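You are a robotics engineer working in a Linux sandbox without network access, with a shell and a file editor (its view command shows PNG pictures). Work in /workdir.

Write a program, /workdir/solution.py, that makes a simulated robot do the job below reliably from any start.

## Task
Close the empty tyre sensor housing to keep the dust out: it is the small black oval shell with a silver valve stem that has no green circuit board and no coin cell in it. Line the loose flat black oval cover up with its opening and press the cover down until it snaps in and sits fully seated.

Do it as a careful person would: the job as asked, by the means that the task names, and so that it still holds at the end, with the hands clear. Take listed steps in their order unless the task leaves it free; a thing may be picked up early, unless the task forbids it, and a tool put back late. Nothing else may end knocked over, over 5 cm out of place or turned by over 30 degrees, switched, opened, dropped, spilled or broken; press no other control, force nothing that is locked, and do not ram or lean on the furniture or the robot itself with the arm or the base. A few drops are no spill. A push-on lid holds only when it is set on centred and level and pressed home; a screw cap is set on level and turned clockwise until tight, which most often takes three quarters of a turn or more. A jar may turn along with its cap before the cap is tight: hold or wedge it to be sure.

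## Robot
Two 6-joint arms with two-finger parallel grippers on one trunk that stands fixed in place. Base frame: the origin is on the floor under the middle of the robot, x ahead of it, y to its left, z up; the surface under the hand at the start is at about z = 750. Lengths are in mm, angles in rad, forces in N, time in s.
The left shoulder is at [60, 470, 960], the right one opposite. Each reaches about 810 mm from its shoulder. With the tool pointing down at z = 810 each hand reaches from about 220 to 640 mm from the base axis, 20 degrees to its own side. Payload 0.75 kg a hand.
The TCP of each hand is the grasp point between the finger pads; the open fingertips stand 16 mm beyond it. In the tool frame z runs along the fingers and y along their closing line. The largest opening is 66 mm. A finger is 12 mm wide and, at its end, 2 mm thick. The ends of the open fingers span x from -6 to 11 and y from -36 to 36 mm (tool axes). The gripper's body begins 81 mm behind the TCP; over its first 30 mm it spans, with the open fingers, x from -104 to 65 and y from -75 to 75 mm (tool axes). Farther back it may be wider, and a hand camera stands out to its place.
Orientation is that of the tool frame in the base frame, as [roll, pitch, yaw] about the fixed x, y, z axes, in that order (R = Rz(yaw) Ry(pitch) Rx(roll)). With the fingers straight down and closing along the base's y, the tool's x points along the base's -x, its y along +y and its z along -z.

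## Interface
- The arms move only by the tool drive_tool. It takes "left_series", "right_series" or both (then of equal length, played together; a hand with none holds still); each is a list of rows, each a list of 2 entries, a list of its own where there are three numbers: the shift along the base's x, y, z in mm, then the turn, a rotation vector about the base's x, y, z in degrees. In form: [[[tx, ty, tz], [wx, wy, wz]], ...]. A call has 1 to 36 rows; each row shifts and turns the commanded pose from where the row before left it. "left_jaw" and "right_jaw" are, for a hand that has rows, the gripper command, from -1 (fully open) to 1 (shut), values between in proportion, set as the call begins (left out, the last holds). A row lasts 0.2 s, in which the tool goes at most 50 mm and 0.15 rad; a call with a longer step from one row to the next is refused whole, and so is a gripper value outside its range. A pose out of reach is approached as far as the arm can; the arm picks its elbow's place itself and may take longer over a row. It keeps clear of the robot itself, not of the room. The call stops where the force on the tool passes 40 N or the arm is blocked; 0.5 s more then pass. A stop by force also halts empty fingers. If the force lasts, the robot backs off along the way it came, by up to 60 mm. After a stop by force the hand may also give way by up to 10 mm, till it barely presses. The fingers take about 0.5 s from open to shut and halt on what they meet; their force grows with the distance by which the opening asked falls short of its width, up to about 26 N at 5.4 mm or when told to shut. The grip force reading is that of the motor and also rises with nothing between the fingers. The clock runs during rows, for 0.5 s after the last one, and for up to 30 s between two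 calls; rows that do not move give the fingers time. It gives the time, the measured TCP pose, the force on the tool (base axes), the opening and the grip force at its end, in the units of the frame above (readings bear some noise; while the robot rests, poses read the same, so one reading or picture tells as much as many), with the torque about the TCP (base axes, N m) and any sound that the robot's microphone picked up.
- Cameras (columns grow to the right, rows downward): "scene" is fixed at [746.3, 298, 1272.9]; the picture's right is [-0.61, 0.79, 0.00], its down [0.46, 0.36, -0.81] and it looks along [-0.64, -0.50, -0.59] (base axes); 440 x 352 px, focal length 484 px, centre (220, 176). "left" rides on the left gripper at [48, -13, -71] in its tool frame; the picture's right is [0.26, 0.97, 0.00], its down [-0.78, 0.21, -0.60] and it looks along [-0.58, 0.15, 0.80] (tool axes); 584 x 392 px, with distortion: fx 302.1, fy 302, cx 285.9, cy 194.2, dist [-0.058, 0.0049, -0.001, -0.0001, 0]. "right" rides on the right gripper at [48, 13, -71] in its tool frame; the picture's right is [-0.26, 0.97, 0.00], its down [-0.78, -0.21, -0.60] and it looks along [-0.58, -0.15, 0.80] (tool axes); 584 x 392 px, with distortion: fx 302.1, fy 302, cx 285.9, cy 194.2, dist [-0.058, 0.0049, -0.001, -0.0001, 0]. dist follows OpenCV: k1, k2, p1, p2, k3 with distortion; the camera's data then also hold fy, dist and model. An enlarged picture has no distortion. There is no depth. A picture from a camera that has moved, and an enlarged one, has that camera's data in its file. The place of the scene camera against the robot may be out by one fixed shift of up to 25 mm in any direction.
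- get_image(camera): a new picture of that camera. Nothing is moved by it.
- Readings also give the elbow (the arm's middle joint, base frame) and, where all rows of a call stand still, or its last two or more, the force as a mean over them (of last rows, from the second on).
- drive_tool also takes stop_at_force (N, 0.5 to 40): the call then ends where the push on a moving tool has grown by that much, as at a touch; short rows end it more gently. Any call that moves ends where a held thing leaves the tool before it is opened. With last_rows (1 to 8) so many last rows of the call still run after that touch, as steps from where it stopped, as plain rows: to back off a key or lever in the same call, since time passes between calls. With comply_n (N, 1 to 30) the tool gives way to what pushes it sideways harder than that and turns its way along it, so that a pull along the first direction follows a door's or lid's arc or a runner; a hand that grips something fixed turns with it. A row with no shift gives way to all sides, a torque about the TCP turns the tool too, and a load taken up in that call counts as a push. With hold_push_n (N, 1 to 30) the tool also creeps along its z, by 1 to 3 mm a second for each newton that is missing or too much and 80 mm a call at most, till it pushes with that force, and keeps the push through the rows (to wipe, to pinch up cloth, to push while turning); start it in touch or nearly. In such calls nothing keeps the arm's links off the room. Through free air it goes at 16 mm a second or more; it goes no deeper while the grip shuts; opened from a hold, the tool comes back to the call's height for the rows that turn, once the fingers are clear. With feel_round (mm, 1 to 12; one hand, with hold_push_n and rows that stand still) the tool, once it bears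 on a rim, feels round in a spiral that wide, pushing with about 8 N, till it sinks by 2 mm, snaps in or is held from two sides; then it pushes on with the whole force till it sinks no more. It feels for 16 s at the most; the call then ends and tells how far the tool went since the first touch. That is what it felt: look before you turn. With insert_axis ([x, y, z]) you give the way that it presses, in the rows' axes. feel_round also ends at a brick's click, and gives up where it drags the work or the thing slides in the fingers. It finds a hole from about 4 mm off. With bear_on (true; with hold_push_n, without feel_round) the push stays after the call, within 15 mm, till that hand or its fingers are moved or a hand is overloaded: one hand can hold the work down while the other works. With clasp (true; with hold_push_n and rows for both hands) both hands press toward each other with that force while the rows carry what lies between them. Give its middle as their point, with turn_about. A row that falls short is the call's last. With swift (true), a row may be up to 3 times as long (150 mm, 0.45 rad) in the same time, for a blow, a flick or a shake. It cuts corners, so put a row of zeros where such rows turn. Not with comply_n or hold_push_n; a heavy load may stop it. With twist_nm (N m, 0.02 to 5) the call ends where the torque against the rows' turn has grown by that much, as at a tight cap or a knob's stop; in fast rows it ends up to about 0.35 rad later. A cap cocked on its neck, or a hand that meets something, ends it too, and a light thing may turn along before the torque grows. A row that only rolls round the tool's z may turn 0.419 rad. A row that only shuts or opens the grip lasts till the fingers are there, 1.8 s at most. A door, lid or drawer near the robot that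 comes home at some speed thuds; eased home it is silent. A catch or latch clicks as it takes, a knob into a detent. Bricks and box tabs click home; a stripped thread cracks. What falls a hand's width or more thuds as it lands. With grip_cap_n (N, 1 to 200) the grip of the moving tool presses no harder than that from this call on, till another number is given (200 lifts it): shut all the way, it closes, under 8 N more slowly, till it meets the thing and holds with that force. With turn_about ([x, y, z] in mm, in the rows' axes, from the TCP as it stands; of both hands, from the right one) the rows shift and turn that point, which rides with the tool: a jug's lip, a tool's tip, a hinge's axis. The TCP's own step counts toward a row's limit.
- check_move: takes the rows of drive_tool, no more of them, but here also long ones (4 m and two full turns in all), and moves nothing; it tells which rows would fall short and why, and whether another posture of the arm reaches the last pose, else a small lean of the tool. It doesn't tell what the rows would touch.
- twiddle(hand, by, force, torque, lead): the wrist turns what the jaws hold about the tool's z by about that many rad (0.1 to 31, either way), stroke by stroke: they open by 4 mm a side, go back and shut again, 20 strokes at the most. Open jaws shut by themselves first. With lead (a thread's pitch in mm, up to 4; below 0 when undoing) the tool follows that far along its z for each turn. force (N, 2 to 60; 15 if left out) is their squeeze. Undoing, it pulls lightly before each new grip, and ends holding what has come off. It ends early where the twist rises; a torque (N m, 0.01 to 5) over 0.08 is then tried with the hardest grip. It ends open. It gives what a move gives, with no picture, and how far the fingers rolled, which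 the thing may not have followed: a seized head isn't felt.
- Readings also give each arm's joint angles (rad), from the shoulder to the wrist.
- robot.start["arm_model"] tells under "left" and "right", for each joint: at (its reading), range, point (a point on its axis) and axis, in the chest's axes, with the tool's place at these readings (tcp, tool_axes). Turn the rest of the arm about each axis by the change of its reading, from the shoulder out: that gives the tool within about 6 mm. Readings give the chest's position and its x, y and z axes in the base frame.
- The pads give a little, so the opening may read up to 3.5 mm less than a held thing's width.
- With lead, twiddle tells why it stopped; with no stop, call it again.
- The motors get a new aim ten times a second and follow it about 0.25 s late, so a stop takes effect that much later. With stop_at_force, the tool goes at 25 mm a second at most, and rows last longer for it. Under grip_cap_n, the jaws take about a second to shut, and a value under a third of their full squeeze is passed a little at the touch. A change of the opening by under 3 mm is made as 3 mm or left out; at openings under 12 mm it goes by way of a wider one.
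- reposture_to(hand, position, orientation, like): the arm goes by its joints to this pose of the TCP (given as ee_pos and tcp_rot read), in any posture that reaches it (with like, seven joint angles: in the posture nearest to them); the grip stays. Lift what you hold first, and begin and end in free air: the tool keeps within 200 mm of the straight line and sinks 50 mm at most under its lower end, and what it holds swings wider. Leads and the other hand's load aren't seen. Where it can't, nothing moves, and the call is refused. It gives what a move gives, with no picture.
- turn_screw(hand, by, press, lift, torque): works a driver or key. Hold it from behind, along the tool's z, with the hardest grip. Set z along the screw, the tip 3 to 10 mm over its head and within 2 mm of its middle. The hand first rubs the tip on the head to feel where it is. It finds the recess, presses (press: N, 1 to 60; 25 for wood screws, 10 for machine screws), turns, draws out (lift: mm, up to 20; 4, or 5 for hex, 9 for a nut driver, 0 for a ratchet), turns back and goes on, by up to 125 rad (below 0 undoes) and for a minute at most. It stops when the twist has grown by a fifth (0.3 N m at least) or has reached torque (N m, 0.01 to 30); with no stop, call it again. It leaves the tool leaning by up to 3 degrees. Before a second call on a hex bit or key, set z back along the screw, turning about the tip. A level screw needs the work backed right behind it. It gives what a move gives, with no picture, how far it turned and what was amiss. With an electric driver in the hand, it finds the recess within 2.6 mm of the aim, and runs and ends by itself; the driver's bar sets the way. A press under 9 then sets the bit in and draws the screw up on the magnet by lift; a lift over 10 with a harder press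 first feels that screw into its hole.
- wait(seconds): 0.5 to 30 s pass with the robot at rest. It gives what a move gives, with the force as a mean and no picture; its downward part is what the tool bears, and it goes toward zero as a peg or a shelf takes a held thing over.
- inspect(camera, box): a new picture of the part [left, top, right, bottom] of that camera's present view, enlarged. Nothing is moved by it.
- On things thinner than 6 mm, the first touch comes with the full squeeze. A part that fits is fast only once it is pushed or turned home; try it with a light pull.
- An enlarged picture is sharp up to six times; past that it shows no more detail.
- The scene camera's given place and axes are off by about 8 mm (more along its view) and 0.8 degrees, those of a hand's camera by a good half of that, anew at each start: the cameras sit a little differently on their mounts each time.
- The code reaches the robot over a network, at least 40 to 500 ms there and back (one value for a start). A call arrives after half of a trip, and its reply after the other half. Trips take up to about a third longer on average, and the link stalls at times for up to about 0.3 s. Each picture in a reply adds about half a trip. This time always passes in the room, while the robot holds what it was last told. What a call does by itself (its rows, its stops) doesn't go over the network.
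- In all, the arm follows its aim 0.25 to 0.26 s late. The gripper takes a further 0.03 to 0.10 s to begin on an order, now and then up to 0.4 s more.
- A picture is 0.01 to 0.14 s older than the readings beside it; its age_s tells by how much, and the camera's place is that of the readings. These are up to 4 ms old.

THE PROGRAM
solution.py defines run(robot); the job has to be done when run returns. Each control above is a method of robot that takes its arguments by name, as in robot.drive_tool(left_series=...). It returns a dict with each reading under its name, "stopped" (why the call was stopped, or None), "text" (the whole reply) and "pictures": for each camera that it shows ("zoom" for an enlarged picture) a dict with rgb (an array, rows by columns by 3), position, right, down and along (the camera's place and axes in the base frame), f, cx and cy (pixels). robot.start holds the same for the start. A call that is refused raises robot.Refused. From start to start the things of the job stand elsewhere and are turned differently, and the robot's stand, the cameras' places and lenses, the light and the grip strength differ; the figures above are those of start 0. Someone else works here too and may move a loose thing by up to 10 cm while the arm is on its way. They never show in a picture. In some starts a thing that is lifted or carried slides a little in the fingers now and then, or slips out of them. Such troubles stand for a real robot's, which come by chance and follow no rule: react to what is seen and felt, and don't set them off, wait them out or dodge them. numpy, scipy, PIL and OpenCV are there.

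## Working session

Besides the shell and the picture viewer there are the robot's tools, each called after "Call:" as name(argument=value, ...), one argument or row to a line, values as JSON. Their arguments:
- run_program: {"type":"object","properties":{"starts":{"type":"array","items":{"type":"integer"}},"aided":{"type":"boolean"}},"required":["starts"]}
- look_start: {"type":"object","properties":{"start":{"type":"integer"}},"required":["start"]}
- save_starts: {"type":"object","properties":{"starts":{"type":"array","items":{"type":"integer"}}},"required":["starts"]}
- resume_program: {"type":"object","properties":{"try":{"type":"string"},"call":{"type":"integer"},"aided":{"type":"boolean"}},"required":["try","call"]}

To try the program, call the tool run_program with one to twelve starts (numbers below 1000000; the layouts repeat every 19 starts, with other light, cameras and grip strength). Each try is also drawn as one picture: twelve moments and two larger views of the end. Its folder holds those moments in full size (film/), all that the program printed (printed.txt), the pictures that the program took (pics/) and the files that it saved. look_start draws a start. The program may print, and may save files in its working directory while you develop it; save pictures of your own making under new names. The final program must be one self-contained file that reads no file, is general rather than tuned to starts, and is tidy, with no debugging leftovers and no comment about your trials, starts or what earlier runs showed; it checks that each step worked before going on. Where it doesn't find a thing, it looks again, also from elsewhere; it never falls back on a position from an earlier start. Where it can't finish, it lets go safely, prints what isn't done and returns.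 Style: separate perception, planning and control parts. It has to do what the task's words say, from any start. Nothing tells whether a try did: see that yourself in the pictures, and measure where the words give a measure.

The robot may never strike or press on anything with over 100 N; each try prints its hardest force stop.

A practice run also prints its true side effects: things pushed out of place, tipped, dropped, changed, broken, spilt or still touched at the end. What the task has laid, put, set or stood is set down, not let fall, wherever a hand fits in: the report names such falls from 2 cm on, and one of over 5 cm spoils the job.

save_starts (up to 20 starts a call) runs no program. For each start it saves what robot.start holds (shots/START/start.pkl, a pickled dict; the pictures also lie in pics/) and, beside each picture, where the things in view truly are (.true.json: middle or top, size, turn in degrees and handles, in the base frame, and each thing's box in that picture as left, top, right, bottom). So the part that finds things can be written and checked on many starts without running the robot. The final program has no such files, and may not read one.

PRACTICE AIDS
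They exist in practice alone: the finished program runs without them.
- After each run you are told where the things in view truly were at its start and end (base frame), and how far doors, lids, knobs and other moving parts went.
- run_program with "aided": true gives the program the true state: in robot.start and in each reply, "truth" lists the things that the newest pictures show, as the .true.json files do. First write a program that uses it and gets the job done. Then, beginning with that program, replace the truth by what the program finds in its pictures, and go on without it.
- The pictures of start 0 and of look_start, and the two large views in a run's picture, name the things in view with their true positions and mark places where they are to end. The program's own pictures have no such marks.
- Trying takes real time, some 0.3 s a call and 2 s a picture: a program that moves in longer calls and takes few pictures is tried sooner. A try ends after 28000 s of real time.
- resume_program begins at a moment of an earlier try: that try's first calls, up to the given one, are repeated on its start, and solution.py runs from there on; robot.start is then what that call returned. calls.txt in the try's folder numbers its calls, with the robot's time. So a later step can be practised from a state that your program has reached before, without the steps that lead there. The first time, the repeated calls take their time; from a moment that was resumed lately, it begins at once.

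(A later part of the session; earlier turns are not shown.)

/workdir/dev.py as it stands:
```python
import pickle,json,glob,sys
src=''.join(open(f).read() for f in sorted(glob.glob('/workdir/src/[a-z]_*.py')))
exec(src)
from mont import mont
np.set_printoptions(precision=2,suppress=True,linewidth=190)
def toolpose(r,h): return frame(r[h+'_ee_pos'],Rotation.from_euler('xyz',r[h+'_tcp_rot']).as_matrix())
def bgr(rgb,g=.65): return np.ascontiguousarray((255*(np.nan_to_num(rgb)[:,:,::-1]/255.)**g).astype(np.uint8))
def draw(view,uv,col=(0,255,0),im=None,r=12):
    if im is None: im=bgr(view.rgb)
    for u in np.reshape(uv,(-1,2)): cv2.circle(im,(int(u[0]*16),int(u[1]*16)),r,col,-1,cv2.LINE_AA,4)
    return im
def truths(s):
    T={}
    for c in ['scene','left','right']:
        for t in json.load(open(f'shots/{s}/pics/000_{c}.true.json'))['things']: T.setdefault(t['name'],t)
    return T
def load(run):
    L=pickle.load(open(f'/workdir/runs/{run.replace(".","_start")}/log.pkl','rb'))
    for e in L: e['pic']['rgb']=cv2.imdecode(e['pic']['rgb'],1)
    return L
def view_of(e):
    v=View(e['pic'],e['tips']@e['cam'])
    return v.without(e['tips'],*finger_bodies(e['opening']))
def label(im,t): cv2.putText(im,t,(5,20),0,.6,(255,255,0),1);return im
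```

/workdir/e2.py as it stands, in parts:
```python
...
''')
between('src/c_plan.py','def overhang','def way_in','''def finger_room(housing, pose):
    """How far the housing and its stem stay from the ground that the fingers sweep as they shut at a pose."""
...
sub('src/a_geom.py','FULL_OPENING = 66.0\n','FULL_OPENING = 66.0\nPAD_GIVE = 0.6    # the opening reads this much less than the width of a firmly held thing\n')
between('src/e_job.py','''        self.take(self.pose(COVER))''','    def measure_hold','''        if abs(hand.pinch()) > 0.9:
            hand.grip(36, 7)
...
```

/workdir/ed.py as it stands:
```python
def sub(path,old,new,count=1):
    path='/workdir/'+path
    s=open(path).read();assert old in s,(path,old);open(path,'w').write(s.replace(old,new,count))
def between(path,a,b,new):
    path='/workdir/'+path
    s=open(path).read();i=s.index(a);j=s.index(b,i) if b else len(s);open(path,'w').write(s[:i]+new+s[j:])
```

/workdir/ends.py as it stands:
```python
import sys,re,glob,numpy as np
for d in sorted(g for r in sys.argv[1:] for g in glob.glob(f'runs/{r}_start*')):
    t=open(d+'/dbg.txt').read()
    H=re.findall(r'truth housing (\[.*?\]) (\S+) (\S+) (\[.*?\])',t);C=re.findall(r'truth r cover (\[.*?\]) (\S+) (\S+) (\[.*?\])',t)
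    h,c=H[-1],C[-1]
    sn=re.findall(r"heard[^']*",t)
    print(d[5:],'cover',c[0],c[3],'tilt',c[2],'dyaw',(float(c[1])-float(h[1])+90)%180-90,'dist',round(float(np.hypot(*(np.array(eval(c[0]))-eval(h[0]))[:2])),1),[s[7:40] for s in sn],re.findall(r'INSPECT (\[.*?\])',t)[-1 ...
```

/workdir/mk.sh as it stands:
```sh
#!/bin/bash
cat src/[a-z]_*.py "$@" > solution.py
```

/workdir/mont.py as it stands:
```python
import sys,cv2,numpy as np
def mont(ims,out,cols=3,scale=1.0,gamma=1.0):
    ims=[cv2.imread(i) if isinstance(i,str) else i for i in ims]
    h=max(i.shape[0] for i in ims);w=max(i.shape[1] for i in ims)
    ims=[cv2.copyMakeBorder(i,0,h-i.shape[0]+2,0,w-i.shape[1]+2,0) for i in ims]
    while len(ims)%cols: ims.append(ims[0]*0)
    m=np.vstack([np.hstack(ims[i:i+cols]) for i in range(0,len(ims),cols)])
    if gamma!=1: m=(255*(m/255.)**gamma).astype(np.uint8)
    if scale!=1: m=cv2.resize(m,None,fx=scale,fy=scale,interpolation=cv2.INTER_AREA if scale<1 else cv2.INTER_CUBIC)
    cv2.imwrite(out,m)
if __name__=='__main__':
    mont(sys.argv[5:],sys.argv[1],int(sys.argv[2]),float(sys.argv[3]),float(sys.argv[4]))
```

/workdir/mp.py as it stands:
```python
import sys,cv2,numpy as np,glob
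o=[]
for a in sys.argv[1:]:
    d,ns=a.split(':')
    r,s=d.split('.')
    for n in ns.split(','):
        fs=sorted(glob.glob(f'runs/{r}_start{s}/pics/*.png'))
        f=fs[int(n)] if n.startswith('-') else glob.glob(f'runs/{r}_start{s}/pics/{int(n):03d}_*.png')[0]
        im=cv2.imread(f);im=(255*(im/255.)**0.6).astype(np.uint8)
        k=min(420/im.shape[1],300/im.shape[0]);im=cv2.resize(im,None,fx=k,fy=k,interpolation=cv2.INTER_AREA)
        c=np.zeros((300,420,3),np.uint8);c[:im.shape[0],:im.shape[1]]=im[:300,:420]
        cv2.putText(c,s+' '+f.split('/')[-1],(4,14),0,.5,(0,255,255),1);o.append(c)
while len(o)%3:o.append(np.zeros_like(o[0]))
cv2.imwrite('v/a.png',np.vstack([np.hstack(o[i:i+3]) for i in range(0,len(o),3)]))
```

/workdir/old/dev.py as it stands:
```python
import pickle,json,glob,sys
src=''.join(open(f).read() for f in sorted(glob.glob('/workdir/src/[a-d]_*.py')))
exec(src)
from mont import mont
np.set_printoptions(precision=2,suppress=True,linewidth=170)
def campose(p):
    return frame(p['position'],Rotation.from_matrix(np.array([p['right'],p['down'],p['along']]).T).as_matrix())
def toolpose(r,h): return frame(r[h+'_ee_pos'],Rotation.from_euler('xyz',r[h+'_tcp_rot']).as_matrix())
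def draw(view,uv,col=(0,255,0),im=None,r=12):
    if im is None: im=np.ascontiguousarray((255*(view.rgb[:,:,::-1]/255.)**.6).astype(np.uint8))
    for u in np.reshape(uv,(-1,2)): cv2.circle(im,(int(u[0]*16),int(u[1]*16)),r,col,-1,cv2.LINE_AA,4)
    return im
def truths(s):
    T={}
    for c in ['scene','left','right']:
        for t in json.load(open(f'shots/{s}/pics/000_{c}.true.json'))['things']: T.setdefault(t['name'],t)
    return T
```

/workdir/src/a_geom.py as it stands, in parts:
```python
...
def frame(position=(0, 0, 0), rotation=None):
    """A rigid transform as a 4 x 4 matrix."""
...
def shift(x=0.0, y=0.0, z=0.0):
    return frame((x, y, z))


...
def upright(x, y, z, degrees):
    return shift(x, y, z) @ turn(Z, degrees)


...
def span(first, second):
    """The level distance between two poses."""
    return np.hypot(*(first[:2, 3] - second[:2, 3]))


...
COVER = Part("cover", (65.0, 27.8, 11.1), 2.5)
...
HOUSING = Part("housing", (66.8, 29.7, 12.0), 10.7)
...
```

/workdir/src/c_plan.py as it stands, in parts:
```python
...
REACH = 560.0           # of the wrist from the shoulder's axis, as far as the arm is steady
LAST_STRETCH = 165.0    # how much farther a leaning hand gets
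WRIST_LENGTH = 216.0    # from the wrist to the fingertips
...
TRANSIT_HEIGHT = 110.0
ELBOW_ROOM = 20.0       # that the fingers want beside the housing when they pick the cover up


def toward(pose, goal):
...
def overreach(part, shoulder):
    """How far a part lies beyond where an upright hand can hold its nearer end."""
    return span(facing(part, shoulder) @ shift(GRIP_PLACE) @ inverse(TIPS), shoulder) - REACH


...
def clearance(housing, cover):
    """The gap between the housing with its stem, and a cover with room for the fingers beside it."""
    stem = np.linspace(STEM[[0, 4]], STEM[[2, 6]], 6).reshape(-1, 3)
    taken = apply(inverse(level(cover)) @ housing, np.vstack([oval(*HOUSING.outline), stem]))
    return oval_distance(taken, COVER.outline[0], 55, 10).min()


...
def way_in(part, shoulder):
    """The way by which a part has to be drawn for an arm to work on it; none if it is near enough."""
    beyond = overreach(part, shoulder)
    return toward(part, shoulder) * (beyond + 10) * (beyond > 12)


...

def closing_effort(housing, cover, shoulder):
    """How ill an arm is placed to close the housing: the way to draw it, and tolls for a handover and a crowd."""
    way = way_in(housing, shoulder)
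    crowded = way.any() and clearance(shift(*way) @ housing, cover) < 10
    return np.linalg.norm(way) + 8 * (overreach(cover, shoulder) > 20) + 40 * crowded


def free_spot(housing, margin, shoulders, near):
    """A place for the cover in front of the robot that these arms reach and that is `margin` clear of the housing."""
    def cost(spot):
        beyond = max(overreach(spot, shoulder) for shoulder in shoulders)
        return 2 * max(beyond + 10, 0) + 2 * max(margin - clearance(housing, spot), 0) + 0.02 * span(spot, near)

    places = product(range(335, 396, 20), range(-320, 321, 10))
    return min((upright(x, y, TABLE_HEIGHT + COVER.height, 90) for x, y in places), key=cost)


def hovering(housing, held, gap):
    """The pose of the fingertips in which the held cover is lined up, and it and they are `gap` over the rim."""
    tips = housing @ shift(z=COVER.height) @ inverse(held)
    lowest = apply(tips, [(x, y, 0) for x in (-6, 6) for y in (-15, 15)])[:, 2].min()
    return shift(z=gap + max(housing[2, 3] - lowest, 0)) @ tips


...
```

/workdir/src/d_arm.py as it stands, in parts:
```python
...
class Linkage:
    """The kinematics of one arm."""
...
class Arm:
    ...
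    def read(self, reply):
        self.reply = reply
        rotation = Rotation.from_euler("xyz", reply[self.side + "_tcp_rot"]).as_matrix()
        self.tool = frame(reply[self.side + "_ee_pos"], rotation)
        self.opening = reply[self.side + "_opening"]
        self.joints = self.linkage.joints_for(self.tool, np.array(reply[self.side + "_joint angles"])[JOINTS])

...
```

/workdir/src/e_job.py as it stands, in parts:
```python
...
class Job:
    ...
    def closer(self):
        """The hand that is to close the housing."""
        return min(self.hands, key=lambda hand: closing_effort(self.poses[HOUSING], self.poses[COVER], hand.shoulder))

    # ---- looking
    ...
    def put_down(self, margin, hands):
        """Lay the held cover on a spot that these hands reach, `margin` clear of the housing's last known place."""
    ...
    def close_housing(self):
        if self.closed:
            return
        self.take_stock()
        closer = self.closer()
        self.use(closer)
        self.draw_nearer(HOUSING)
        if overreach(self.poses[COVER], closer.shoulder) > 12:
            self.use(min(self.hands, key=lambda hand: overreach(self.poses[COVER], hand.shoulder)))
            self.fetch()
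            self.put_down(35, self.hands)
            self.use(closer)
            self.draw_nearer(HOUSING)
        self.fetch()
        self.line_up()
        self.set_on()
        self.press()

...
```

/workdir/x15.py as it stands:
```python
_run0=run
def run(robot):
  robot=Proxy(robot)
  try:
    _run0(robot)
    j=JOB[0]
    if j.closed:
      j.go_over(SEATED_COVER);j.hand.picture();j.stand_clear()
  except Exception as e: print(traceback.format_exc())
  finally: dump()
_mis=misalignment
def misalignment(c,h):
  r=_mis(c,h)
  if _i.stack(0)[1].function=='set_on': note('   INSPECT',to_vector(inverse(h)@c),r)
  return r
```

```bash
cd /workdir && python3 ends.py 065 | cut -c1-170; grep -n "SETBACK\|measure_hold\|grip 0\|slid\|thud" runs/065_start317/dbg.txt | cut -c1-170; grep -B6 SETBACK runs/065_start317/dbg.txt | cut -c1-150
```

```text
065_start309 cover [333.0, 2.0, 761.0] [759.0, 763.0] tilt 0 dyaw -1.0 dist 19.3 ['snap'] ['[-0.96  0.1   2.32 -0.21 -0.35 -1.73]']
065_start312 cover [359.0, -169.0, 761.0] [759.0, 762.0] tilt 0 dyaw 0.0 dist 19.7 ['snap'] ['[-0.02  0.21  2.4   0.14 -0.17  0.34]']
065_start313 cover [374.0, -101.0, 761.0] [759.0, 762.0] tilt 0 dyaw 0.0 dist 19.2 ['snap'] ['[-0.63 -0.31  2.39  0.38 -1.12  0.11]']
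065_start314 cover [314.0, 34.0, 761.0] [759.0, 762.0] tilt 0 dyaw 0.0 dist 19.4 ['snap'] ['[-0.7  -0.24  2.59  0.14 -0.05  0.01]']
065_start315 cover [547.0, -76.0, 761.0] [759.0, 762.0] tilt 0 dyaw 0.0 dist 19.4 ['snap'] ['[-0.89  0.29  2.48  0.11 -0.04 -0.04]']
065_start316 cover [458.0, -23.0, 761.0] [759.0, 762.0] tilt 0 dyaw 0.0 dist 19.0 ['snap'] ['[-0.78 -0.14  2.4   0.21 -0.38  0.19]']
065_start317 cover [473.0, 22.0, 761.0] [759.0, 762.0] tilt 0 dyaw 0.0 dist 19.1 ['snap'] ['[ 0.01  0.26  2.38  0.03 -0.9  -0.08]']
065_start318 cover [419.0, -103.0, 761.0] [759.0, 762.0] tilt 0 dyaw 0.0 dist 18.4 ['snap'] ['[-0.66 -0.36  2.49  0.06 -0.71 -0.46]']
065_start319 cover [508.0, -111.0, 761.0] [759.0, 762.0] tilt 0 dyaw 0.0 dist 19.6 ['snap'] ['[-0.59  0.56  2.47 -0.01  0.18  0.39]']
065_start320 cover [355.0, -141.0, 761.0] [759.0, 762.0] tilt 0 dyaw 0.0 dist 18.9 ['snap'] ['[-0.33 -0.02  2.49  0.08 -0.39 -1.07]']
065_start321 cover [462.0, -87.0, 761.0] [759.0, 762.0] tilt 0 dyaw -1.0 dist 19.7 ['snap'] ['[-0.02 -0.64  2.36  0.09 -0.12  0.2 ]']
065_start322 cover [386.0, -144.0, 761.0] [759.0, 762.0] tilt 0 dyaw 1.0 dist 19.2 ['snap'] ['[ 0.86 -0.07  2.7  -0.07  1.28 -0.43]']
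13:[4] c15 r slide<draw_nearer< hous 75/83 rel [ 19.95   6.33 -51.4    3.68 -23.06  -0.08] abs [469.5  23.5 763.9] -135.9 [0.9 0. ]
15:[5] c17 r slide<draw_nearer< hous 78/87 rel [ 12.16   1.06 -30.56   2.42 -23.28  -0.24] abs [468.6  24.2 764.3] -135.9 [-0.2  0.2]
16:    grip 0 -> 0.0 [-0.4 -0.5 -3.2]
43:    grip 0 -> 28.6 [-3.97 -0.36 -0.18]
44:    grip 0 -> 27.7 [ 0.91 -0.4   0.2 ]
46:SETBACK the left arm stopped in row 4 (left hand): the held thing left the tool; the commanded pose is now the measured one
81:    grip 0 -> 28.0 [-3.31 -0.65 -0.18]
82:    grip 0 -> 27.2 [ 0.07 -0.08  0.01]
84:SETBACK the left arm stopped in row 4 (left hand): the held thing left the tool; the commanded pose is now the measured one
119:    grip 0 -> 28.6 [-4.04 -0.76 -0.18]
120:    grip 0 -> 27.7 [ 0.98 -0.48  0.07]
123:[52] c135 l measure_hold<pick_ cove [1.0, 0.0, 0.0, 1.0, 1.0] rel [-21.7   -2.37   2.22  -0.18   0.07   7.83] abs [398.7 171.4 793.9] 105.5 [-0.2  0.7]
149:    grip 0 -> 28.3 [-3.89  0.42 -0.38]
150:    grip 0 -> 27.5 [0.21 0.56 0.08]
152:SETBACK the right arm stopped in row 4 (right hand): the held thing left the tool; the commanded pose is now the measured one
154:SETBACK the right arm stopped in row 1 (right hand): the held thing left the tool; the commanded pose is now the measured one
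189:    grip 0 -> 28.6 [-4.26  0.62 -0.08]
190:    grip 0 -> 27.6 [0.19 0.43 0.09]
193:[79] c212 r measure_hold<pick_ cove [0.99, 1.0, 0.99, 0.98, 0.0] rel [-19.54   1.46   2.86   1.35  -0.1   -5.42] abs [324.9 -31.9 793.4] -94.2 [1.2 0.2]
200:[81] slid True [0.0, 1.0]
202:[82] c218 r measure_hold<line_ cove [0.89, 0.91, 0.88, 0.89, 0.89] rel [-20.49   1.13   2.54  -0.13   0.01  -3.14] abs [450.2  -0.2 790.1] -133.8 [-1.9  9.7]
237:[88] c252 r slide<slide_back<p cove seat rel [  13.08    7.12  -53.98   32.3     3.35 -176.19] abs [435.  -17.8 763.2] 45.0 [0. 0.]
239:[89] c254 r slide<slide_back<p cove seat rel [  15.44    3.16  -35.61   36.07    3.63 -176.06] abs [435.3 -17.8 763.2] 45.0 [0. 0.]
240:    grip 0 -> 0.0 [ 0.15 -0.96 -1.91]
255:[90] c270 r overlook<slide_bac cove seat rel [ -35.49   -8.01 -116.56   16.      1.56 -179.27] abs [469.7  32.9 763.2] 45.0 [0. 0.]
    travel l [401. 172. 758.] 92 err [-0.4  0.7 -1.7 -0.1 -0.   0. ]
    touch moved [-0.95  0.78 -7.17  0.28  0.24 -0.12] z 749.36 [-4.14, 3.66, 7.97]
[11] c43 l pick_up<fetch<pers cove 0.99 rel [-19.16  -1.31   2.19  -0.01   0.5    0.33] abs [401.2 153.8 751.5] 92.1 [0.1 0.2]
    grip 0 -> 28.6 [-3.97 -0.36 -0.18]
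    grip 0 -> 27.7 [ 0.91 -0.4   0.2 ]
   call 48 drive_tool ['stopped in row 4 (left hand): the held thing left the tool; the commanded pose is now the measured one'] stopped in row 4 (lef
SETBACK the left arm stopped in row 4 (left hand): the held thing left the tool; the commanded pose is now the measured one
--
    travel l [402. 185. 758.] 93 err [-0.   0.4  0.8  0.1 -0.2 -0. ]
    touch moved [-0.59  0.1  -9.3  -0.   -0.   -0.11] z 749.62 [1.32, -0.56, 8.67]
[31] c84 l pick_up<fetch<pers cove 1.0 rel [-18.3   -0.61   2.14   0.05   0.1   -0.09] abs [403.1 167.7 751.7] 92.9 [-0.  -0.1]
    grip 0 -> 28.0 [-3.31 -0.65 -0.18]
    grip 0 -> 27.2 [ 0.07 -0.08  0.01]
   call 89 drive_tool ['stopped in row 4 (left hand): the held thing left the tool; the commanded pose is now the measured one'] stopped in row 4 (lef
SETBACK the left arm stopped in row 4 (left hand): the held thing left the tool; the commanded pose is now the measured one
--
    travel r [327. -37. 759.] -91 err [-1.  -1.3 -0.5  0.   0.   0. ]
    touch moved [-0.43 -0.96 -7.58 -0.22  0.18  0.18] z 751.33 [-3.08, -4.4, 8.18]
[58] c163 r pick_up<fetch<pers cove 0.96 rel [-21.12   2.07   3.1   -0.9    1.53 179.92] abs [328.3 -17.9 754.4] 89.1 [0.8 0.8]
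    grip 0 -> 28.3 [-3.89  0.42 -0.38]
    grip 0 -> 27.5 [0.21 0.56 0.08]
   call 168 drive_tool ['stopped in row 4 (right hand): the held thing left the tool; the commanded pose is now the measured one'] stopped in row 4 (r
SETBACK the right arm stopped in row 4 (right hand): the held thing left the tool; the commanded pose is now the measured one
   call 169 drive_tool ['stopped in row 1 (right hand): the held thing left the tool; the commanded pose is now the measured one'] stopped in row 1 (r
SETBACK the right arm stopped in row 1 (right hand): the held thing left the tool; the commanded pose is now the measured one
```

```bash
cd /workdir && python3 mp.py 063.310:9,19,23,73,77,80,113,117,163,166,189,206; tail -3 runs/063_start310/calls.txt
```

```text
175 216.3 s drive_tool
176 216.4 s inspect
177 219.8 s drive_tool
```

View /workdir/v/a.png

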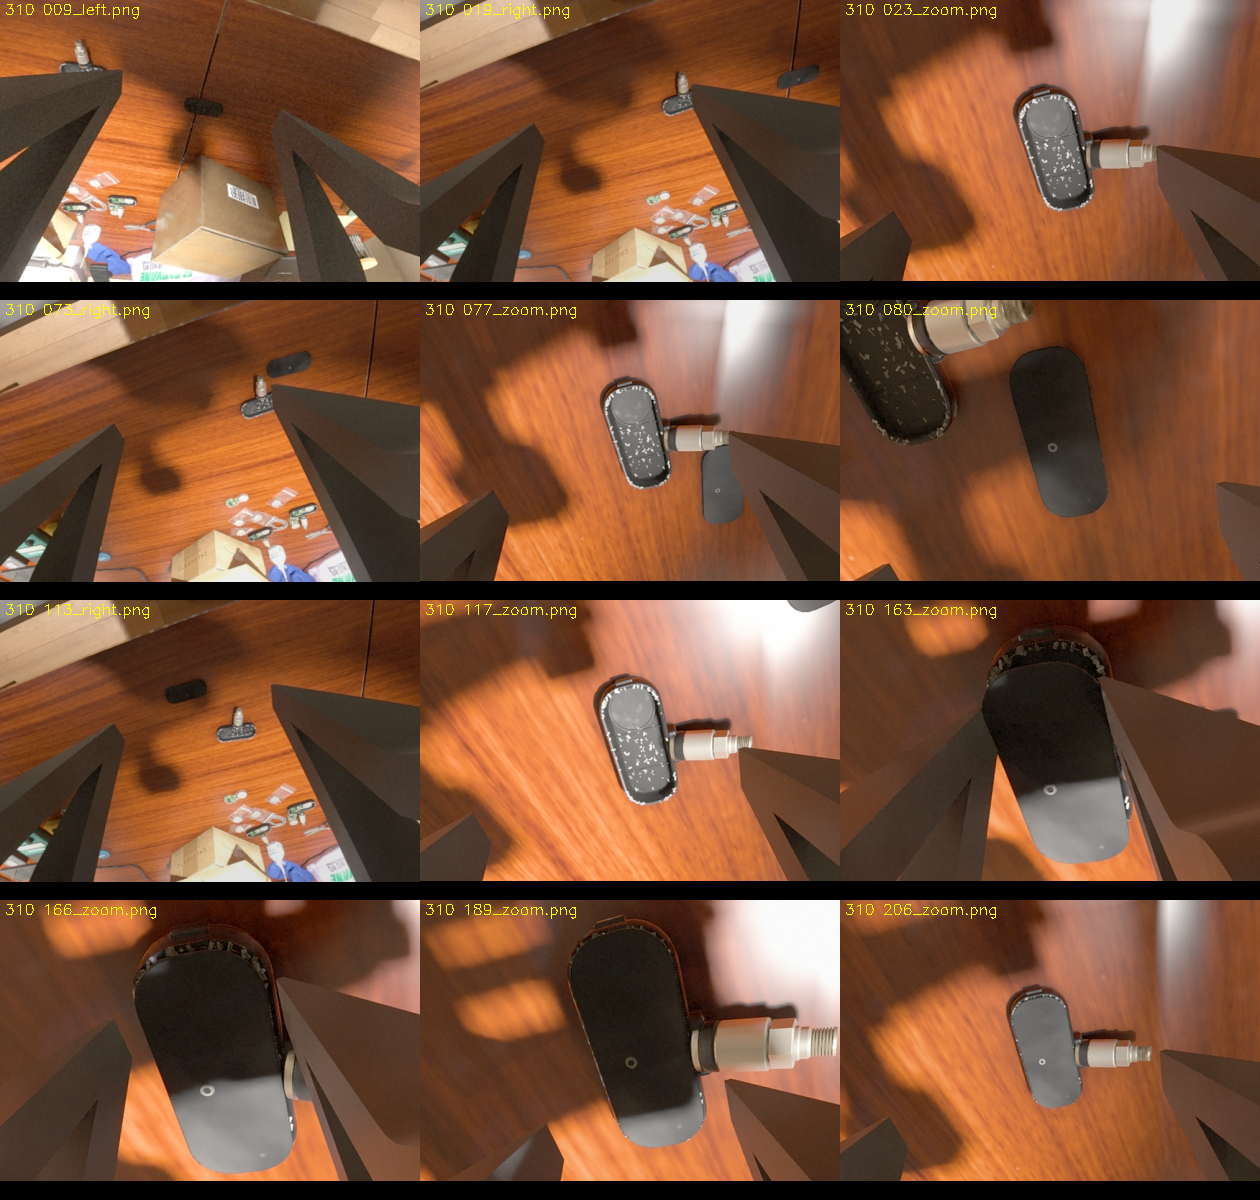

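```bash
cd /workdir && python3 mp.py 063.310:27,40,49,65,68,74,75,82,85,114,115,119; sed -n '55,100p' runs/063_start310/calls.txt | awk '{printf "%s:%s ", $1, $4}'
```

```text
55:drive_tool 56:inspect 57:drive_tool 58:reposture_to 59:drive_tool 60:get_image 61:inspect 62:inspect 63:drive_tool 64:inspect 65:drive_tool 66:inspect 67:drive_tool 68:inspect 69:drive_tool 70:inspect 71:drive_tool 72:drive_tool 73:drive_tool 74:drive_tool 75:drive_tool 76:drive_tool 77:drive_tool 78:drive_tool 79:drive_tool 80:drive_tool 81:reposture_to 82:drive_tool 83:drive_tool 84:drive_tool 85:drive_tool 86:drive_tool 87:drive_tool 88:drive_tool 89:drive_tool 90:reposture_to 91:drive_tool 92:drive_tool 93:get_image 94:inspect 95:inspect 96:drive_tool 97:inspect 98:drive_tool 99:inspect 100:drive_tool 
```

View /workdir/v/a.png

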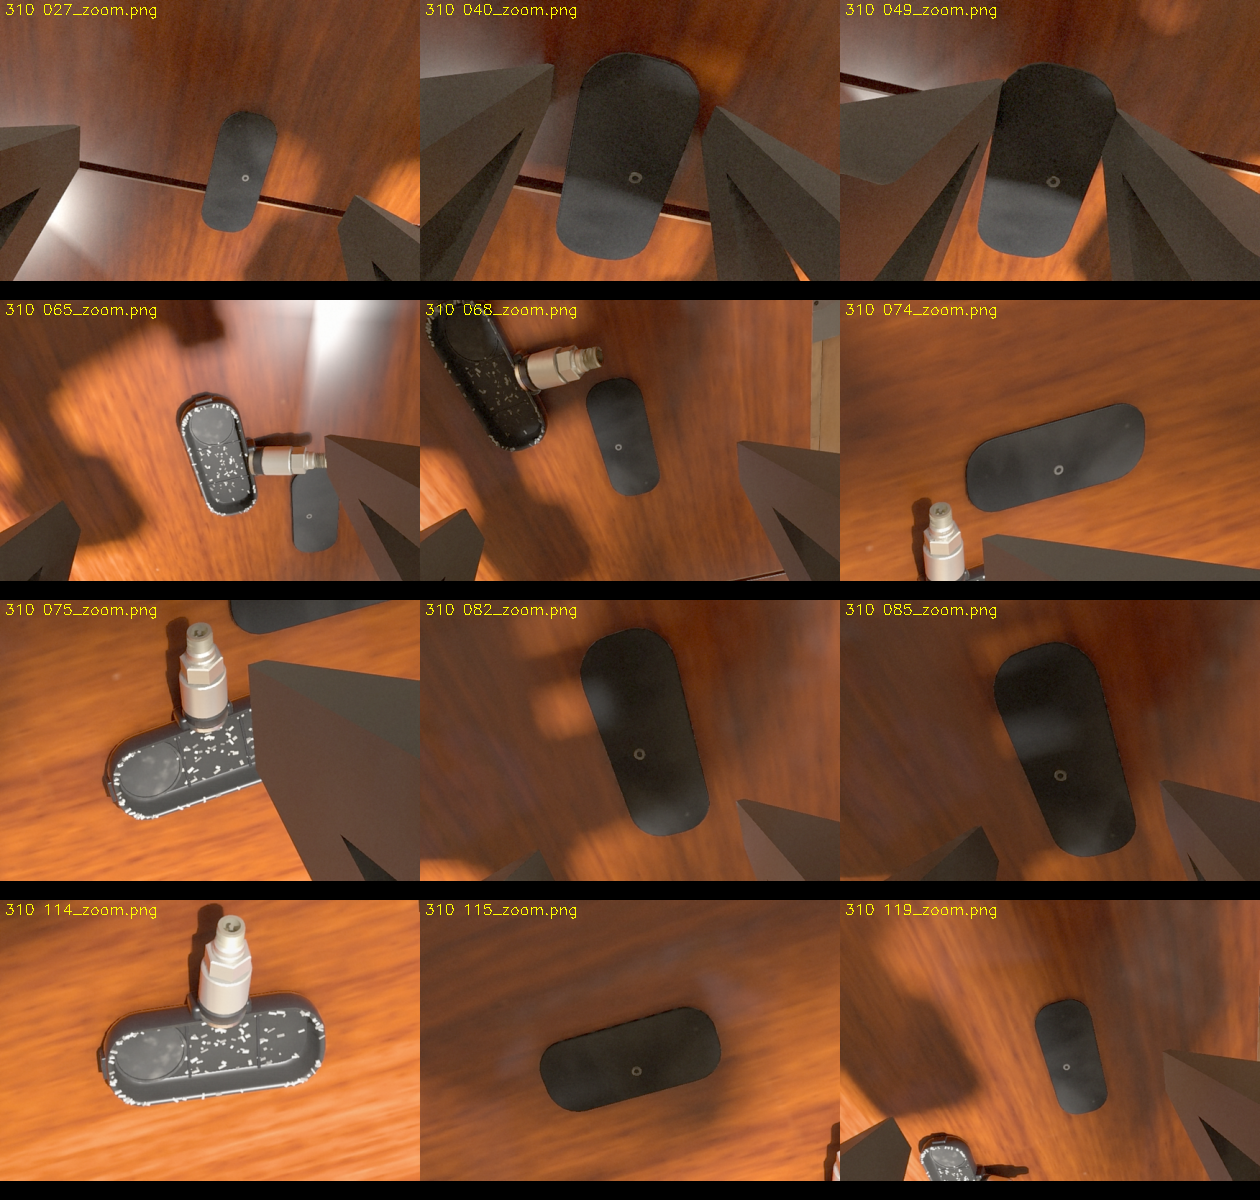

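```bash
cd /workdir && cat > plan19.py <<'E'
import sys,json,glob,pickle
sys.argv=['x']
from dev import *
class R: pass
for n in range(19):
    st=pickle.load(open(f'shots/{n}/start.pkl','rb'))
    T={}
    for f in glob.glob(f'shots/{n}/pics/*.true.json'):
        d=json.load(open(f))
        for t in (d['things'] if isinstance(d,dict) and 'things' in d else d):
            T.setdefault(t['name'],t)
    if n==0: print(T['sensor cover'])
    h,c=T['empty sensor housing'],T['sensor cover']
    key=[k for k in h if 'turn' in k][0]
    H=upright(*h['middle'][:2],760.7,h[key]+180)@shift(0,19,0)
    C=upright(*c['middle'][:2],752.5,c[key])
    S=[frame(Linkage(st,s).points[1]) for s in('left','right')]
    E=[closing_effort(H,C,s) for s in S];k=int(np.argmin(E));s=S[k]
    w=way_in(H,s);H2=shift(*w)@H
    line=f"{n:2d} H {H[:2,3].round()} C {C[:2,3].round()} eff {np.round(E)} {'LR'[k]} draw {np.linalg.norm(w):.0f} orH {[round(overreach(H,q)) for q in S]} orC {overreach(C,s):.0f} clear {clearance(H2,C):.0f}"
    if overreach(C,s)>12:
        p=free_spot(H2,35,S,C);line+=f" spot {p[:2,3]} clear {clearance(H2,p):.0f} or {[round(overreach(p,q)) for q in S]}"
    print(line)
E
python3 plan19.py
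```

```text
{'name': 'sensor cover', 'centre': [450.0, 100.0, 751.0], 'size': [65.0, 28.0, 3.0], 'yaw': -90.0, 'tilt': 0, 'foot_top_z': [750.0, 753.0], 'box': [221, 339, 256, 352]}Traceback (most recent call last):
  File "/workdir/plan19.py", line 14, in <module>
    key=[k for k in h if 'turn' in k][0]
        ~~~~~~~~~~~~~~~~~~~~~~~~~~~~~^^^
IndexError: list index out of range
```

```bash
cd /workdir && sed -i "s/key=\[k for k in h if 'turn' in k\]\[0\]/key='yaw'/; s/\['middle'\]/['centre']/g; /if n==0/d" plan19.py && python3 plan19.py
```

```text
 0 H [ 407. -142.] C [450. 100.] eff [146.   8.] R draw 0 orH [136, -94] orC 120 clear 178 spot [355.   0.] clear 77 or [-16, -16]
 1 H [ 298. -110.] C [400. 150.] eff [70.  8.] R draw 0 orH [60, -141] orC 136 clear 209 spot [335.  10.] clear 57 or [-35, -18]
 2 H [399. -17.] C [400. 100.] eff [32.  8.] R draw 0 orH [22, -4] orC 93 clear 51 spot [335.  10.] clear 21 or [-35, -18]
 3 H [385. -99.] C [400. 100.] eff [94.  8.] R draw 0 orH [84, -70] orC 93 clear 143 spot [355.   0.] clear 42 or [-16, -16]
 4 H [362. -91.] C [400. 100.] eff [77.  8.] R draw 0 orH [67, -87] orC 92 clear 126 spot [335.  10.] clear 36 or [-35, -18]
 5 H [333.   3.] C [450. 100.] eff [0. 8.] L draw 0 orH [-21, -24] orC -31 clear 81
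 6 H [383. -32.] C [400. 150.] eff [36.  8.] R draw 0 orH [26, -26] orC 136 clear 116 spot [335.  20.] clear 6 or [-44, -9]
 7 H [492. -20.] C [450. 100.] eff [141.  69.] R draw 61 orH [91, 51] orC 120 clear 76 spot [335.  10.] clear 53 or [-35, -18]
 8 H [ 358. -169.] C [400.  50.] eff [148.   8.] R draw 0 orH [138, -149] orC 50 clear 155 spot [355.   0.] clear 99 or [-16, -16]
 9 H [ 373. -102.] C [400. 150.] eff [98.  8.] R draw 0 orH [88, -87] orC 136 clear 202 spot [335.  10.] clear 68 or [-35, -18]
10 H [316.  34.] C [400. 100.] eff [0. 8.] L draw 0 orH [-64, -8] orC -67 clear 42
11 H [539. -94.] C [400. 100.] eff [217.  66.] R draw 58 orH [167, 48] orC 93 clear 177 spot [355.   0.] clear 118 or [-16, -16]
12 H [456. -18.] C [450. 100.] eff [107.  54.] R draw 46 orH [57, 36] orC 120 clear 64 spot [335.  10.] clear 39 or [-35, -18]
13 H [471.  20.] C [400. 150.] eff [99. 84.] R draw 76 orH [49, 66] orC 136 clear 106 spot [335.  10.] clear 17 or [-35, -18]
14 H [ 419. -103.] C [400. 100.] eff [123.   8.] R draw 0 orH [113, -58] orC 93 clear 153 spot [355.   0.] clear 65 or [-16, -16]
15 H [ 507. -111.] C [400. 100.] eff [213.   8.] R draw 0 orH [163, 6] orC 92 clear 155 spot [355.   0.] clear 118 or [-16, -16]
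16 H [ 354. -142.] C [400.  50.] eff [122.   8.] R draw 0 orH [112, -132] orC 51 clear 129 spot [355.   0.] clear 78 or [-16, -16]
17 H [462. -88.] C [450. 100.] eff [126.   8.] R draw 0 orH [116, -8] orC 120 clear 130 spot [355.   0.] clear 67 or [-16, -16]
18 H [ 385. -145.] C [400. 100.] eff [143.   8.] R draw 0 orH [133, -113] orC 93 clear 185 spot [355.   0.] clear 88 or [-16, -16]
```

```bash
cd /workdir && python3 - <<'E'
from ed import *
sub('src/c_plan.py','''        beyond = max(overreach(spot, shoulder) for shoulder in shoulders)
        return 2 * max(beyond + 10, 0) + 2 * max(margin - clearance(housing, spot), 0) + 0.02 * span(spot, near)
''','''        beyond = max(overreach(spot, shoulder) for shoulder in shoulders)
        crowding = margin - clearance(housing, spot)
        return np.hypot(3 * max(beyond + 10, 0), 2 * max(crowding, 0)) + 0.02 * span(spot, near)
''')
E
head -20 dev.py; ./mk.sh; python3 plan19.py | cut -c1-3,75-
```

```text
import pickle,json,glob,sys
src=''.join(open(f).read() for f in sorted(glob.glob('/workdir/src/[a-z]_*.py')))
exec(src)
from mont import mont
np.set_printoptions(precision=2,suppress=True,linewidth=190)
def toolpose(r,h): return frame(r[h+'_ee_pos'],Rotation.from_euler('xyz',r[h+'_tcp_rot']).as_matrix())
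def bgr(rgb,g=.65): return np.ascontiguousarray((255*(np.nan_to_num(rgb)[:,:,::-1]/255.)**g).astype(np.uint8))
def draw(view,uv,col=(0,255,0),im=None,r=12):
    if im is None: im=bgr(view.rgb)
    for u in np.reshape(uv,(-1,2)): cv2.circle(im,(int(u[0]*16),int(u[1]*16)),r,col,-1,cv2.LINE_AA,4)
    return im
def truths(s):
    T={}
    for c in ['scene','left','right']:
        for t in json.load(open(f'shots/{s}/pics/000_{c}.true.json'))['things']: T.setdefault(t['name'],t)
    return T
def load(run):
    L=pickle.load(open(f'/workdir/runs/{run.replace(".","_start")}/log.pkl','rb'))
    for e in L: e['pic']['rgb']=cv2.imdecode(e['pic']['rgb'],1)
    return L
 0 rC 120 clear 178 spot [355.   0.] clear 77 or [-16, -16]
 1  136 clear 209 spot [335.  10.] clear 57 or [-35, -18]
 2 clear 51 spot [335.  20.] clear 21 or [-44, -9]
 3  clear 143 spot [355.   0.] clear 42 or [-16, -16]
 4  clear 126 spot [335.  10.] clear 36 or [-35, -18]
 5  clear 81
 6 6 clear 116 spot [335.  30.] clear 10 or [-52, -1]
 7 120 clear 76 spot [335.  10.] clear 53 or [-35, -18]
 8 orC 50 clear 155 spot [355.   0.] clear 99 or [-16, -16]
 9 136 clear 202 spot [335.  10.] clear 68 or [-35, -18]
10 clear 42
11  93 clear 177 spot [355.   0.] clear 118 or [-16, -16]
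12 120 clear 64 spot [335.  10.] clear 39 or [-35, -18]
13 6 clear 106 spot [335.  20.] clear 17 or [-44, -9]
14 rC 93 clear 153 spot [355.   0.] clear 65 or [-16, -16]
15  92 clear 155 spot [355.   0.] clear 118 or [-16, -16]
16 orC 51 clear 129 spot [355.   0.] clear 78 or [-16, -16]
17 120 clear 130 spot [355.   0.] clear 67 or [-16, -16]
18 orC 93 clear 185 spot [355.   0.] clear 88 or [-16, -16]
```

```bash
cd /workdir && python3 - <<'E'
from ed import *
P='src/c_plan.py'
s=open(P).read()
i=s.index('def closing_effort');j=s.index('def free_spot');k=s.index('def hovering')
new='''def closing_effort(housing, cover, shoulder, shoulders):
    """How ill an arm is placed to close the housing: the way to draw it, and tolls for a handover and a crowd."""
    way = way_in(housing, shoulder)
    housing = shift(*way) @ housing
    handover = overreach(cover, shoulder) > SPARE_REACH
    crowded = way.any() and clearance(housing, cover) < 10
    cramped = handover and clearance(housing, free_spot(housing, HANDOVER_ROOM, shoulders, cover)) < 15
    return np.linalg.norm(way) + 8 * handover + 40 * (crowded or cramped)


'''
open(P,'w').write(s[:i]+s[j:k]+new+s[k:])
sub(P,'''LAST_STRETCH = 165.0 ''','''SPARE_REACH = 12.0      # a part may lie this much farther and still be worked on
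LAST_STRETCH = 165.0 ''')
sub(P,'(beyond > 12)','(beyond > SPARE_REACH)')
sub(P,'''when they pick the cover up
''','''when they pick the cover up
HANDOVER_ROOM = 35.0    # the same, with a reserve, where one hand lays the cover down for the other
''')
P='src/e_job.py'
sub(P,'''        return min(self.hands, key=lambda hand: closing_effort(self.poses[HOUSING], self.poses[COVER], hand.shoulder))
''','''        housing, cover, shoulders = self.poses[HOUSING], self.poses[COVER], [hand.shoulder for hand in self.hands]
        return min(self.hands, key=lambda hand: closing_effort(housing, cover, hand.shoulder, shoulders))
''')
sub(P,'closer.shoulder) > 12:','closer.shoulder) > SPARE_REACH:')
sub(P,'self.put_down(35, self.hands)','self.put_down(HANDOVER_ROOM, self.hands)')
E
sed -i 's/closing_effort(H,C,s)/closing_effort(H,C,s,S)/' plan19.py; python3 plan19.py; awk 'length>120' src/*.py; sed -n 1,16p src/c_plan.py
```

```text
 0 H [ 407. -142.] C [450. 100.] eff [146.   8.] R draw 0 orH [136, -94] orC 120 clear 178 spot [355.   0.] clear 77 or [-16, -16]
 1 H [ 298. -110.] C [400. 150.] eff [70.  8.] R draw 0 orH [60, -141] orC 136 clear 209 spot [335.  10.] clear 57 or [-35, -18]
 2 H [399. -17.] C [400. 100.] eff [32.  8.] R draw 0 orH [22, -4] orC 93 clear 51 spot [335.  20.] clear 21 or [-44, -9]
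 3 H [385. -99.] C [400. 100.] eff [94.  8.] R draw 0 orH [84, -70] orC 93 clear 143 spot [355.   0.] clear 42 or [-16, -16]
 4 H [362. -91.] C [400. 100.] eff [77.  8.] R draw 0 orH [67, -87] orC 92 clear 126 spot [335.  10.] clear 36 or [-35, -18]
 5 H [333.   3.] C [450. 100.] eff [ 0. 48.] L draw 0 orH [-21, -24] orC -31 clear 81
 6 H [383. -32.] C [400. 150.] eff [36. 48.] L draw 36 orH [26, -26] orC -102 clear 87
 7 H [492. -20.] C [450. 100.] eff [141.  69.] R draw 61 orH [91, 51] orC 120 clear 76 spot [335.  10.] clear 53 or [-35, -18]
 8 H [ 358. -169.] C [400.  50.] eff [148.   8.] R draw 0 orH [138, -149] orC 50 clear 155 spot [355.   0.] clear 99 or [-16, -16]
 9 H [ 373. -102.] C [400. 150.] eff [98.  8.] R draw 0 orH [88, -87] orC 136 clear 202 spot [335.  10.] clear 68 or [-35, -18]
10 H [316.  34.] C [400. 100.] eff [ 0. 48.] L draw 0 orH [-64, -8] orC -67 clear 42
11 H [539. -94.] C [400. 100.] eff [217.  66.] R draw 58 orH [167, 48] orC 93 clear 177 spot [355.   0.] clear 118 or [-16, -16]
12 H [456. -18.] C [450. 100.] eff [107.  54.] R draw 46 orH [57, 36] orC 120 clear 64 spot [335.  10.] clear 39 or [-35, -18]
13 H [471.  20.] C [400. 150.] eff [99. 84.] R draw 76 orH [49, 66] orC 136 clear 106 spot [335.  20.] clear 17 or [-44, -9]
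14 H [ 419. -103.] C [400. 100.] eff [123.   8.] R draw 0 orH [113, -58] orC 93 clear 153 spot [355.   0.] clear 65 or [-16, -16]
15 H [ 507. -111.] C [400. 100.] eff [213.   8.] R draw 0 orH [163, 6] orC 92 clear 155 spot [355.   0.] clear 118 or [-16, -16]
16 H [ 354. -142.] C [400.  50.] eff [122.   8.] R draw 0 orH [112, -132] orC 51 clear 129 spot [355.   0.] clear 78 or [-16, -16]
17 H [462. -88.] C [450. 100.] eff [126.   8.] R draw 0 orH [116, -8] orC 120 clear 130 spot [355.   0.] clear 67 or [-16, -16]
18 H [ 385. -145.] C [400. 100.] eff [143.   8.] R draw 0 orH [133, -113] orC 93 clear 185 spot [355.   0.] clear 88 or [-16, -16]


# ---------------------------------------------------------------- planning

REACH = 560.0           # of the wrist from the shoulder's axis, as far as the arm is steady
SPARE_REACH = 12.0      # a part may lie this much farther and still be worked on
LAST_STRETCH = 165.0    # how much farther a leaning hand gets
WRIST_LENGTH = 216.0    # from the wrist to the fingertips
GRIP_PLACE = 18.5       # the cover is held this far from its middle, which keeps the fingers off the stem
LOW_PLACE = 22.0        # the same for a cover on the housing, where the fingers go down past the stem
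RELEASE_GAP = 6.0       # between the fingertips and the rim, while the cover is lined up
CARRY_HEIGHT = 42.0     # of the fingertips over the table: clear of the stem, yet a short fall
TRANSIT_HEIGHT = 110.0
ELBOW_ROOM = 20.0       # that the fingers want beside the housing when they pick the cover up
HANDOVER_ROOM = 35.0    # the same, with a reserve, where one hand lays the cover down for the other
```

```bash
cd /workdir && python3 - <<'E'
from ed import *
sub('src/c_plan.py','8 * handover + 40 * (crowded or cramped)','8 * handover + 40 * cramped + 80 * crowded')
E
python3 plan19.py | cut -c1-75; ./mk.sh xlib.py x15.py; python3 -c "
print([n for n in range(323,420) if n%19 in (6,2,13)])"
```

```text
 0 H [ 407. -142.] C [450. 100.] eff [146.   8.] R draw 0 orH [136, -94] or
 1 H [ 298. -110.] C [400. 150.] eff [70.  8.] R draw 0 orH [60, -141] orC 
 2 H [399. -17.] C [400. 100.] eff [32.  8.] R draw 0 orH [22, -4] orC 93 c
 3 H [385. -99.] C [400. 100.] eff [94.  8.] R draw 0 orH [84, -70] orC 93 
 4 H [362. -91.] C [400. 100.] eff [77.  8.] R draw 0 orH [67, -87] orC 92 
 5 H [333.   3.] C [450. 100.] eff [ 0. 48.] L draw 0 orH [-21, -24] orC -3
 6 H [383. -32.] C [400. 150.] eff [36. 48.] L draw 36 orH [26, -26] orC -1
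 7 H [492. -20.] C [450. 100.] eff [181.  69.] R draw 61 orH [91, 51] orC 1
 8 H [ 358. -169.] C [400.  50.] eff [148.   8.] R draw 0 orH [138, -149] o
 9 H [ 373. -102.] C [400. 150.] eff [98.  8.] R draw 0 orH [88, -87] orC 1
10 H [316.  34.] C [400. 100.] eff [ 0. 48.] L draw 0 orH [-64, -8] orC -67
11 H [539. -94.] C [400. 100.] eff [257.  66.] R draw 58 orH [167, 48] orC 
12 H [456. -18.] C [450. 100.] eff [147.  54.] R draw 46 orH [57, 36] orC 1
13 H [471.  20.] C [400. 150.] eff [139.  84.] R draw 76 orH [49, 66] orC 1
14 H [ 419. -103.] C [400. 100.] eff [123.   8.] R draw 0 orH [113, -58] or
15 H [ 507. -111.] C [400. 100.] eff [253.   8.] R draw 0 orH [163, 6] orC 
16 H [ 354. -142.] C [400.  50.] eff [122.   8.] R draw 0 orH [112, -132] o
17 H [462. -88.] C [450. 100.] eff [126.   8.] R draw 0 orH [116, -8] orC 1
18 H [ 385. -145.] C [400. 100.] eff [143.   8.] R draw 0 orH [133, -113] o
[325, 329, 336, 344, 348, 355, 363, 367, 374, 382, 386, 393, 401, 405, 412]
```

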